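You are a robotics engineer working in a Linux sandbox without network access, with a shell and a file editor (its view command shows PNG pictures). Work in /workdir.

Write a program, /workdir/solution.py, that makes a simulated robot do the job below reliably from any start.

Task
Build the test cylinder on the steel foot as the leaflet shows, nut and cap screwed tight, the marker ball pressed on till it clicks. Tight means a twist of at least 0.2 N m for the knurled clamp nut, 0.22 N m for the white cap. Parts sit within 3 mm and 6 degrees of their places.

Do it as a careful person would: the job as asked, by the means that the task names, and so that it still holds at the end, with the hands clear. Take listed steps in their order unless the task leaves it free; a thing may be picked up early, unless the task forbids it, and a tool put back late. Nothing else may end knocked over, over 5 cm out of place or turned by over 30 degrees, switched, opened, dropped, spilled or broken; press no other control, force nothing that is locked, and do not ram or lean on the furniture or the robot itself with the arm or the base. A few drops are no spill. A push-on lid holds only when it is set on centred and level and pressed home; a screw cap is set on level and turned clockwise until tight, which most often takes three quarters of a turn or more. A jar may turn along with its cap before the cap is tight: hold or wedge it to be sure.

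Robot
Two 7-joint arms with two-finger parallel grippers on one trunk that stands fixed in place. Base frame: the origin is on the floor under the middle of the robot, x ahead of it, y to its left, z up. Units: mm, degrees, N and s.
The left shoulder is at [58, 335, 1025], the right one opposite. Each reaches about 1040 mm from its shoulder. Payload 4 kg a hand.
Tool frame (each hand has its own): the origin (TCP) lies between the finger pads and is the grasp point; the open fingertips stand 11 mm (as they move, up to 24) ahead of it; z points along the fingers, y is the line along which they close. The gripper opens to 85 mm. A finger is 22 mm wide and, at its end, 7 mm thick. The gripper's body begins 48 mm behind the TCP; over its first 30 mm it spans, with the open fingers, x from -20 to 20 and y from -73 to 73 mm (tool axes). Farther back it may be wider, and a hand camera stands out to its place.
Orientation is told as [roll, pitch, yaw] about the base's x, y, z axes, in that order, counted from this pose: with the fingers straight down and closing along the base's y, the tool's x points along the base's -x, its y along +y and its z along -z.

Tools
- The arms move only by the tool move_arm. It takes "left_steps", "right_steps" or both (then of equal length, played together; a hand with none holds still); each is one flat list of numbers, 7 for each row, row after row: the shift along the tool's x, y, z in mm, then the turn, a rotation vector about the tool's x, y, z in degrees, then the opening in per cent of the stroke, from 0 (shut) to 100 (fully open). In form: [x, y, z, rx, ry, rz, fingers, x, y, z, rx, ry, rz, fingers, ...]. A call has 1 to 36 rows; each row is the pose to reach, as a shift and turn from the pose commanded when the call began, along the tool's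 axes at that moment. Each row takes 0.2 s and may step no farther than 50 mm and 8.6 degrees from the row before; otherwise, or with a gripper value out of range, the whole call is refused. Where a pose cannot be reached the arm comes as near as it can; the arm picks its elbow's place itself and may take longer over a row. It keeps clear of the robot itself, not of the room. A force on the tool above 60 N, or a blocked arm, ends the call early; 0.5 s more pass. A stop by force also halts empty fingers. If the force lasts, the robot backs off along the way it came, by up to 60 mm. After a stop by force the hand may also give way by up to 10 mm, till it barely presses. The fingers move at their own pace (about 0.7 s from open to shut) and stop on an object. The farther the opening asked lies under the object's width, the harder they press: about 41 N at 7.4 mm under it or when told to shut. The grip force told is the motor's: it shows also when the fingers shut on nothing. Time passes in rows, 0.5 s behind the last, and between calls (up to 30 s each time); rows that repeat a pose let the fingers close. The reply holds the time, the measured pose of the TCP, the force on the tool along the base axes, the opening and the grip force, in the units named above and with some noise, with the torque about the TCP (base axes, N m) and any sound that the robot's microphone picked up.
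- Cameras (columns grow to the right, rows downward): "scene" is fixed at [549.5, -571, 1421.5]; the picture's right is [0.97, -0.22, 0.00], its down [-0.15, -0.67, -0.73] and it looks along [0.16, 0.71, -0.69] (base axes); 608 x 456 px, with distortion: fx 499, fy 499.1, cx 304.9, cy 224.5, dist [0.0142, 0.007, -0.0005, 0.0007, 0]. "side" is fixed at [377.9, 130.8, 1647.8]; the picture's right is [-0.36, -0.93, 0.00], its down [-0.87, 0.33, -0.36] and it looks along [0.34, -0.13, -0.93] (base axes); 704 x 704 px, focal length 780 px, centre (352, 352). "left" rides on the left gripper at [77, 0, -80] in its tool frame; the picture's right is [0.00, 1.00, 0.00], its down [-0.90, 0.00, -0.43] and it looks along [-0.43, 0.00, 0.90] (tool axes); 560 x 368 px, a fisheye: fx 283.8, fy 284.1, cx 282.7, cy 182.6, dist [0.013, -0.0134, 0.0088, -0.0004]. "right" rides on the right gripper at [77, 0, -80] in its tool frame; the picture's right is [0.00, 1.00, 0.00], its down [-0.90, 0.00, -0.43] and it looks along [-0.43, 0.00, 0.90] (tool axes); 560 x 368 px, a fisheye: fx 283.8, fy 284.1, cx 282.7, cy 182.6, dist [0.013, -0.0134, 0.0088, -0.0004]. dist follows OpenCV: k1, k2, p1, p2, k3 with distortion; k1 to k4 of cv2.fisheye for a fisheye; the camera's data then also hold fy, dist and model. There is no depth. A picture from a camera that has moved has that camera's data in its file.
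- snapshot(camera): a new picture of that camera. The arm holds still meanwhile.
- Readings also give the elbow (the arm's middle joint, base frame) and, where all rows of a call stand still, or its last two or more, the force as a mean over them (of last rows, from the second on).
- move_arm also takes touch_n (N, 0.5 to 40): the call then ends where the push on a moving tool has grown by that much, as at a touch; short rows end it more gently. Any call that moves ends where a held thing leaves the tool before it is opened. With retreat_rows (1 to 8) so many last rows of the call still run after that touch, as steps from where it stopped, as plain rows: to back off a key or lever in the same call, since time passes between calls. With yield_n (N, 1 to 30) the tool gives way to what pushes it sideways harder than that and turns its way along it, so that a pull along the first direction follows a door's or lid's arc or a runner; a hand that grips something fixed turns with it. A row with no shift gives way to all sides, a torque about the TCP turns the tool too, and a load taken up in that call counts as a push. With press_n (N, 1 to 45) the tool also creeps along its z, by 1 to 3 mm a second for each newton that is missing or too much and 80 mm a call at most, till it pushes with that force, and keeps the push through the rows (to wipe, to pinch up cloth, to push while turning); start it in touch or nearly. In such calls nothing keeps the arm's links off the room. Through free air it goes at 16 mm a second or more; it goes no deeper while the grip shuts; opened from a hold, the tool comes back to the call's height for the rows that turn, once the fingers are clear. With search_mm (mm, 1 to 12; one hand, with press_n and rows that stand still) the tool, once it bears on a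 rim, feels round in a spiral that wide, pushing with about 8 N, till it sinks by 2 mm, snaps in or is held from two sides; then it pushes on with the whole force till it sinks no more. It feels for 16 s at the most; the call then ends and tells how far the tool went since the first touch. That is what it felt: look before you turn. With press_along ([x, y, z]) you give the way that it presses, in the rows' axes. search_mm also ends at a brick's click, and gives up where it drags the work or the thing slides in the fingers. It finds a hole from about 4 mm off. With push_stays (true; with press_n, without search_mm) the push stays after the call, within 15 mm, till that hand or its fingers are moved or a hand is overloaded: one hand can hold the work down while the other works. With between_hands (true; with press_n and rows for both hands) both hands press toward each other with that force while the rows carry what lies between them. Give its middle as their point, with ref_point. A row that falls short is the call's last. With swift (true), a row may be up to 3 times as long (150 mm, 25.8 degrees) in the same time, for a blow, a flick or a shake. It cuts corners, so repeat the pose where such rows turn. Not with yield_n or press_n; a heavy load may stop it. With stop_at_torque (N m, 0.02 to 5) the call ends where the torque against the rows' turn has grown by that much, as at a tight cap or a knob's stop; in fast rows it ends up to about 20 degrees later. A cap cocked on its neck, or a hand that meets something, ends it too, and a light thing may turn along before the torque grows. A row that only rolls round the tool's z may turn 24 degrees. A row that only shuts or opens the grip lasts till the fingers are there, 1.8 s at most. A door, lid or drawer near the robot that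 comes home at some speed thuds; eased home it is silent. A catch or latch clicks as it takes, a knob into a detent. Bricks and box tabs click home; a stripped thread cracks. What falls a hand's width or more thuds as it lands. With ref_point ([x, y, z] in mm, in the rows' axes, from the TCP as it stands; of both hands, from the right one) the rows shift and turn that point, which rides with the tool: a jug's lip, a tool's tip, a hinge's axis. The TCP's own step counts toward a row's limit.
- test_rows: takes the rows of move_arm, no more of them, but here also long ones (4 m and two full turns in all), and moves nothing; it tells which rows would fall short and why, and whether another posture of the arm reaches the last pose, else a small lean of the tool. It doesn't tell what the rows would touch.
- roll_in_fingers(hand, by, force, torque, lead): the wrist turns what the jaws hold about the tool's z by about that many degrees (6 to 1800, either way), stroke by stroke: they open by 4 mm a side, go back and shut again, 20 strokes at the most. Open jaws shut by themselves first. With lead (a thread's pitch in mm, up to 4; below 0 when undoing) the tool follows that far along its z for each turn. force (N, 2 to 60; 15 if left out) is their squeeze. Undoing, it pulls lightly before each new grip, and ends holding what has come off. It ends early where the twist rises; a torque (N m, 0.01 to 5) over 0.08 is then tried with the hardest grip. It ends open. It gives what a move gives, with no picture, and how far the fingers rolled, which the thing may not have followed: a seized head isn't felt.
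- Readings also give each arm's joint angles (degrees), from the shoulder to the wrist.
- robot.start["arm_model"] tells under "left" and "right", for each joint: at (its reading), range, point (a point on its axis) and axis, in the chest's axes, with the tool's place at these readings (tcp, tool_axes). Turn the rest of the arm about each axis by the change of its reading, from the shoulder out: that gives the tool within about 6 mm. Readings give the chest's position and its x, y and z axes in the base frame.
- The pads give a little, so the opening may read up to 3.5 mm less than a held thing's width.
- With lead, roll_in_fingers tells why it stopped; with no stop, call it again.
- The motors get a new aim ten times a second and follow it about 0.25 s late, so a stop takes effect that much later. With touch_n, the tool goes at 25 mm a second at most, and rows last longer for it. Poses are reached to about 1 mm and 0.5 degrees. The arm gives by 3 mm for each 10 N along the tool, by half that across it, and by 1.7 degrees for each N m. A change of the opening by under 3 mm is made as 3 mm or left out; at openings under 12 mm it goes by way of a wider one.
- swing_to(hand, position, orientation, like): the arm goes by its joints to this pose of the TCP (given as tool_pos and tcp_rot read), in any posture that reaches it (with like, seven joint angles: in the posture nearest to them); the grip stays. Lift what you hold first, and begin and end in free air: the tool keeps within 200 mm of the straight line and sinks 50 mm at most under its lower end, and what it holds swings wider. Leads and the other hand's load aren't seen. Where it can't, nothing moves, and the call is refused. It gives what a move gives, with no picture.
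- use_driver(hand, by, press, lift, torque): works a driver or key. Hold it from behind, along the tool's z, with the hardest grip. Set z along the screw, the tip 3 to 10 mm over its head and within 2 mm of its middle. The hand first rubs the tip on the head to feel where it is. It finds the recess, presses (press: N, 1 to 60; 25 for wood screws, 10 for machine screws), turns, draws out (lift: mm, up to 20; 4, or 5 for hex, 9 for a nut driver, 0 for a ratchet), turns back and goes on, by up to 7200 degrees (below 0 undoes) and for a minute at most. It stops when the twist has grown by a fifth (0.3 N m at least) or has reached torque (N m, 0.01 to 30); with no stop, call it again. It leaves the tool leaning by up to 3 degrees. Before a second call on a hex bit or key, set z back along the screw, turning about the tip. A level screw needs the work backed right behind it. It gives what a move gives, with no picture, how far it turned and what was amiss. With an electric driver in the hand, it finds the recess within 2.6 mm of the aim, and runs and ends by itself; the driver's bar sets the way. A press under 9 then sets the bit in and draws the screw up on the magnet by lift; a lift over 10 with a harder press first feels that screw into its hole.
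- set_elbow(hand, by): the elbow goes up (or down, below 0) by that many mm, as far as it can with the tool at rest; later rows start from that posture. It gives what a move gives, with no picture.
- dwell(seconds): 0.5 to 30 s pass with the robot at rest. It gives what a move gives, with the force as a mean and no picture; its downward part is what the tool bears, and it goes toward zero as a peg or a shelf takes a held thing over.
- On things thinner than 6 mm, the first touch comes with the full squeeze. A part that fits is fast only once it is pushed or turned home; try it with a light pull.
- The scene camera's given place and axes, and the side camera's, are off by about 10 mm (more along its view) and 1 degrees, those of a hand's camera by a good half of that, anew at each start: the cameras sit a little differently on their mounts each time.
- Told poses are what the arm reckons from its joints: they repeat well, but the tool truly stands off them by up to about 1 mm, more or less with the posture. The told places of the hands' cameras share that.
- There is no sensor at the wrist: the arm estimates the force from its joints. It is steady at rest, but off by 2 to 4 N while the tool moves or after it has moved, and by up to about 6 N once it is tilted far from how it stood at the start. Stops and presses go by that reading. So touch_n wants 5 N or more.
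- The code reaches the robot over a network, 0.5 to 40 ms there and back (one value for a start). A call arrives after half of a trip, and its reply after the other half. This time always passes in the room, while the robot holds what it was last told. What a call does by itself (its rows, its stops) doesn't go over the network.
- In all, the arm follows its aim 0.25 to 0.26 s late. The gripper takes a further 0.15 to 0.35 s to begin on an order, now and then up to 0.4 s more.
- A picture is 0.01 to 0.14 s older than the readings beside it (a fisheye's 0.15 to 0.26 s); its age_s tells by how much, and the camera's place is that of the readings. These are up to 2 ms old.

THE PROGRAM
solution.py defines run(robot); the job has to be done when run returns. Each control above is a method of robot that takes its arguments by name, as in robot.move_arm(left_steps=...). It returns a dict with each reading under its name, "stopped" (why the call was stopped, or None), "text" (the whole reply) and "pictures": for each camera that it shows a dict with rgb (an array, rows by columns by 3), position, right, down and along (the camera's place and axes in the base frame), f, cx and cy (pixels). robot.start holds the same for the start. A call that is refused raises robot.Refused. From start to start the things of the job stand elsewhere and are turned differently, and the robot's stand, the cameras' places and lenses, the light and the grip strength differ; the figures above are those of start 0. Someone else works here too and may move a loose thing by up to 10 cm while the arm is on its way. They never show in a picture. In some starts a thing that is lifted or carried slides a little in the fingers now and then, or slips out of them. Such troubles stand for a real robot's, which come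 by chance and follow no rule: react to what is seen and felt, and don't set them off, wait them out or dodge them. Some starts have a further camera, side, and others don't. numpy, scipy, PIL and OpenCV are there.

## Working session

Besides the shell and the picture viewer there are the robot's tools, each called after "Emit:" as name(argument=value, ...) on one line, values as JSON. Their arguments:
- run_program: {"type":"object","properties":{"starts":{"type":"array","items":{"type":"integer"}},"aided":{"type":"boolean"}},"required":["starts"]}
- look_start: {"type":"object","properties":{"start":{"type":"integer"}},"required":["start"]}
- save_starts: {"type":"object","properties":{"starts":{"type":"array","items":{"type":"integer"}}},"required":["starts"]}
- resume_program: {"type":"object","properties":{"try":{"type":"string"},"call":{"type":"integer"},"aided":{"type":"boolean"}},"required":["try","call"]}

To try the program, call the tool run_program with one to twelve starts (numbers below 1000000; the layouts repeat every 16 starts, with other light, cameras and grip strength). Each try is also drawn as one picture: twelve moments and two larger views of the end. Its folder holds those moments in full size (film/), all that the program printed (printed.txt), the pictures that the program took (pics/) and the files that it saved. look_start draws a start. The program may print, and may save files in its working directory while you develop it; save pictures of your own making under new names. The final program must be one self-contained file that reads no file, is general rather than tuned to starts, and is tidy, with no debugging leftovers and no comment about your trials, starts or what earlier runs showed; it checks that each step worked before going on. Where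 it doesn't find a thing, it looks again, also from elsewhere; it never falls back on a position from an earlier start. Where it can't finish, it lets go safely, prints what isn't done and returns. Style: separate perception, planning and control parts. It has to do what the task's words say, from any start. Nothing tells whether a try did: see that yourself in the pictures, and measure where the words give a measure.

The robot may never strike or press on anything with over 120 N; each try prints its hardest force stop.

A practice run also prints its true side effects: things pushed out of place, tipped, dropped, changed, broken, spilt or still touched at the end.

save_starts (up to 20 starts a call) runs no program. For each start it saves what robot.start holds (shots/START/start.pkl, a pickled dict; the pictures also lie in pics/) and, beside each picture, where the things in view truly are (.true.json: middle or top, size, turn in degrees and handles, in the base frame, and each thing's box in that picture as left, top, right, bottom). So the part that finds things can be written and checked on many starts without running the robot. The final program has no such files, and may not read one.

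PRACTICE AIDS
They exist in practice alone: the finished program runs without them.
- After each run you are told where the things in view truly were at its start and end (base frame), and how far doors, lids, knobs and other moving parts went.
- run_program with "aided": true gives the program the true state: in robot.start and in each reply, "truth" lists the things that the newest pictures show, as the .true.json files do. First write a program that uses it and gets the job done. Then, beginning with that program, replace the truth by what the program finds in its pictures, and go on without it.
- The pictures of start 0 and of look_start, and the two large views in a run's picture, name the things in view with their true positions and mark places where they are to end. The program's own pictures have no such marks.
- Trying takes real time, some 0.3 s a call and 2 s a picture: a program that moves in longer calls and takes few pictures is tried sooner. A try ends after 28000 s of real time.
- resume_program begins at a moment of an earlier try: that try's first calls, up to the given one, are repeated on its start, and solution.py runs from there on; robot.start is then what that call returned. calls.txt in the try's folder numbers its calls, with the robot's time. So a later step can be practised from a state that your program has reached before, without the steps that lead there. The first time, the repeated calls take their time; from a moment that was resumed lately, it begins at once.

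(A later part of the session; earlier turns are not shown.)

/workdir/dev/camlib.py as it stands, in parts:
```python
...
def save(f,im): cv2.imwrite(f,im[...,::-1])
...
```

```bash
cd /workdir && ls runs/034_start404/pics | grep png | tr '\n' ' '; echo; ls runs/034_start404 ; head -5 runs/034_start404/calls.txt; python3 - <<'E'
import glob,re,os
from PIL import Image
ims=[]
for s in (404,407):
    fs=sorted(glob.glob(f'/workdir/runs/034_start{s}/pics/*.png'))
    n=[int(os.path.basename(f)[:3]) for f in fs]
    # first picture after the long gap of nut screwing
    gaps=[i for i in range(1,len(n)) if n[i]-n[i-1]>35]
    print(s,[fs[i] for i in gaps])
    ims.append(Image.open(fs[gaps[0]]).convert('RGB'))
W=Image.new('RGB',(1120,368))
for i,im in enumerate(ims): W.paste(im,(560*i,0))
W.save('/tmp/presleeve.png')
E
```

```text
000_left.png 000_right.png 000_scene.png 000_side.png 002_left.png 003_right.png 005_left.png 006_right.png 009_left.png 010_right.png 012_left.png 013_right.png 015_left.png 016_right.png 019_left.png 020_right.png 024_right.png 026_right.png 034_right.png 037_right.png 044_right.png 047_right.png 049_right.png 056_right.png 060_right.png 067_right.png 070_right.png 072_right.png 080_right.png 083_right.png 090_right.png 094_left.png 096_left.png 104_left.png 107_left.png 114_left.png 117_left.png 119_left.png 126_left.png 129_left.png 136_left.png 138_left.png 141_left.png 146_left.png 150_left.png 157_left.png 159_left.png 161_left.png 163_left.png 169_left.png 172_left.png 179_left.png 183_right.png 190_left.png 246_right.png 248_right.png 250_right.png 257_right.png 260_right.png 266_right.png 269_right.png 271_right.png 278_right.png 283_left.png 285_left.png 287_left.png 293_left.png 296_left.png 303_left.png 307_right.png 315_left.png 358_right.png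 360_right.png 362_right.png 364_right.png 371_right.png 374_right.png 391_right.png 
calls.txt
film
film.png
pics
printed.txt
solution.py
1 1.6 s move_arm
2 1.6 s snapshot
3 1.7 s snapshot
4 4.8 s move_arm
5 4.9 s snapshot
404 ['/workdir/runs/034_start404/pics/246_right.png', '/workdir/runs/034_start404/pics/358_right.png']
407 ['/workdir/runs/034_start407/pics/259_right.png', '/workdir/runs/034_start407/pics/352_right.png']
```

View /tmp/presleeve.png

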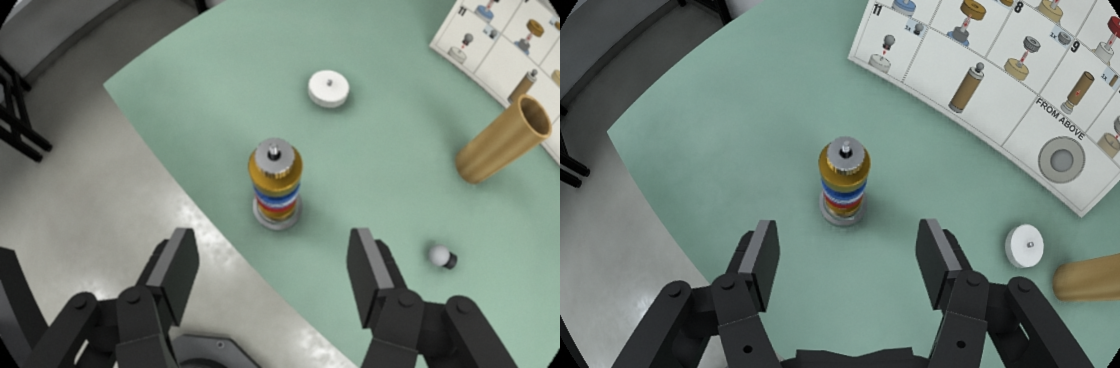

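View /workdir/runs/035_start415/film.png

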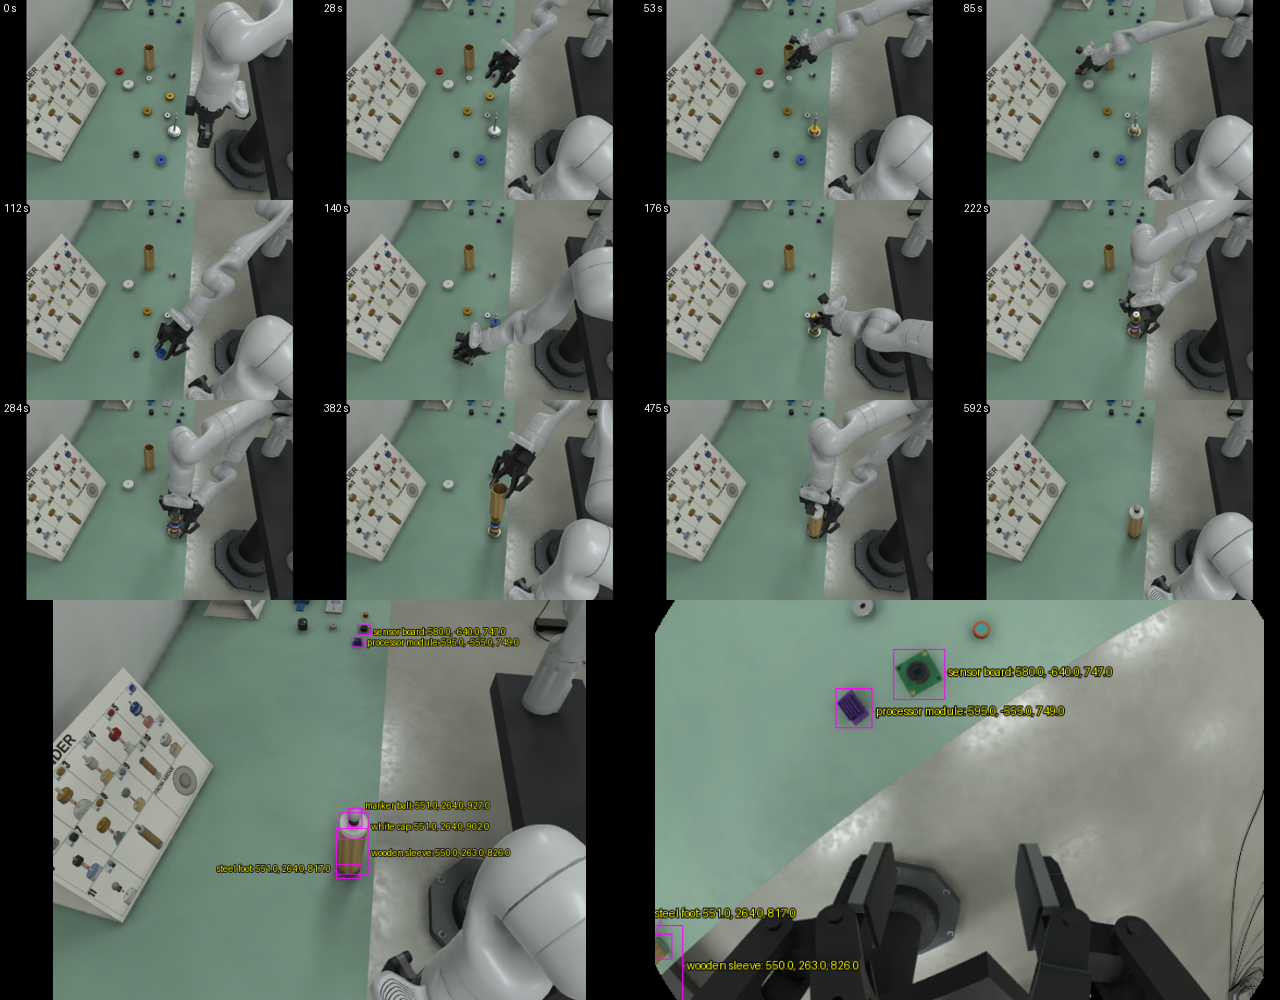

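```bash
cd /workdir && md5sum solution.py runs/034_start400/solution.py runs/035_start415/solution.py && grep -H . runs/03[45]_*/printed.txt | grep -v "is built"; grep -l "is built" runs/03[45]_*/printed.txt | wc -l
```

```text
4dad40c82d0453e97a178d1eb6b03525  solution.py
4dad40c82d0453e97a178d1eb6b03525  runs/034_start400/solution.py
4dad40c82d0453e97a178d1eb6b03525  runs/035_start415/solution.py
runs/034_start404/printed.txt:white cap: the part slipped from the right hand
runs/035_start414/printed.txt:knurled clamp nut: the part slipped from the left hand
runs/035_start415/printed.txt:wooden sleeve: the part slipped from the right hand
runs/035_start415/printed.txt:marker ball: the part slipped from the right hand
16
```

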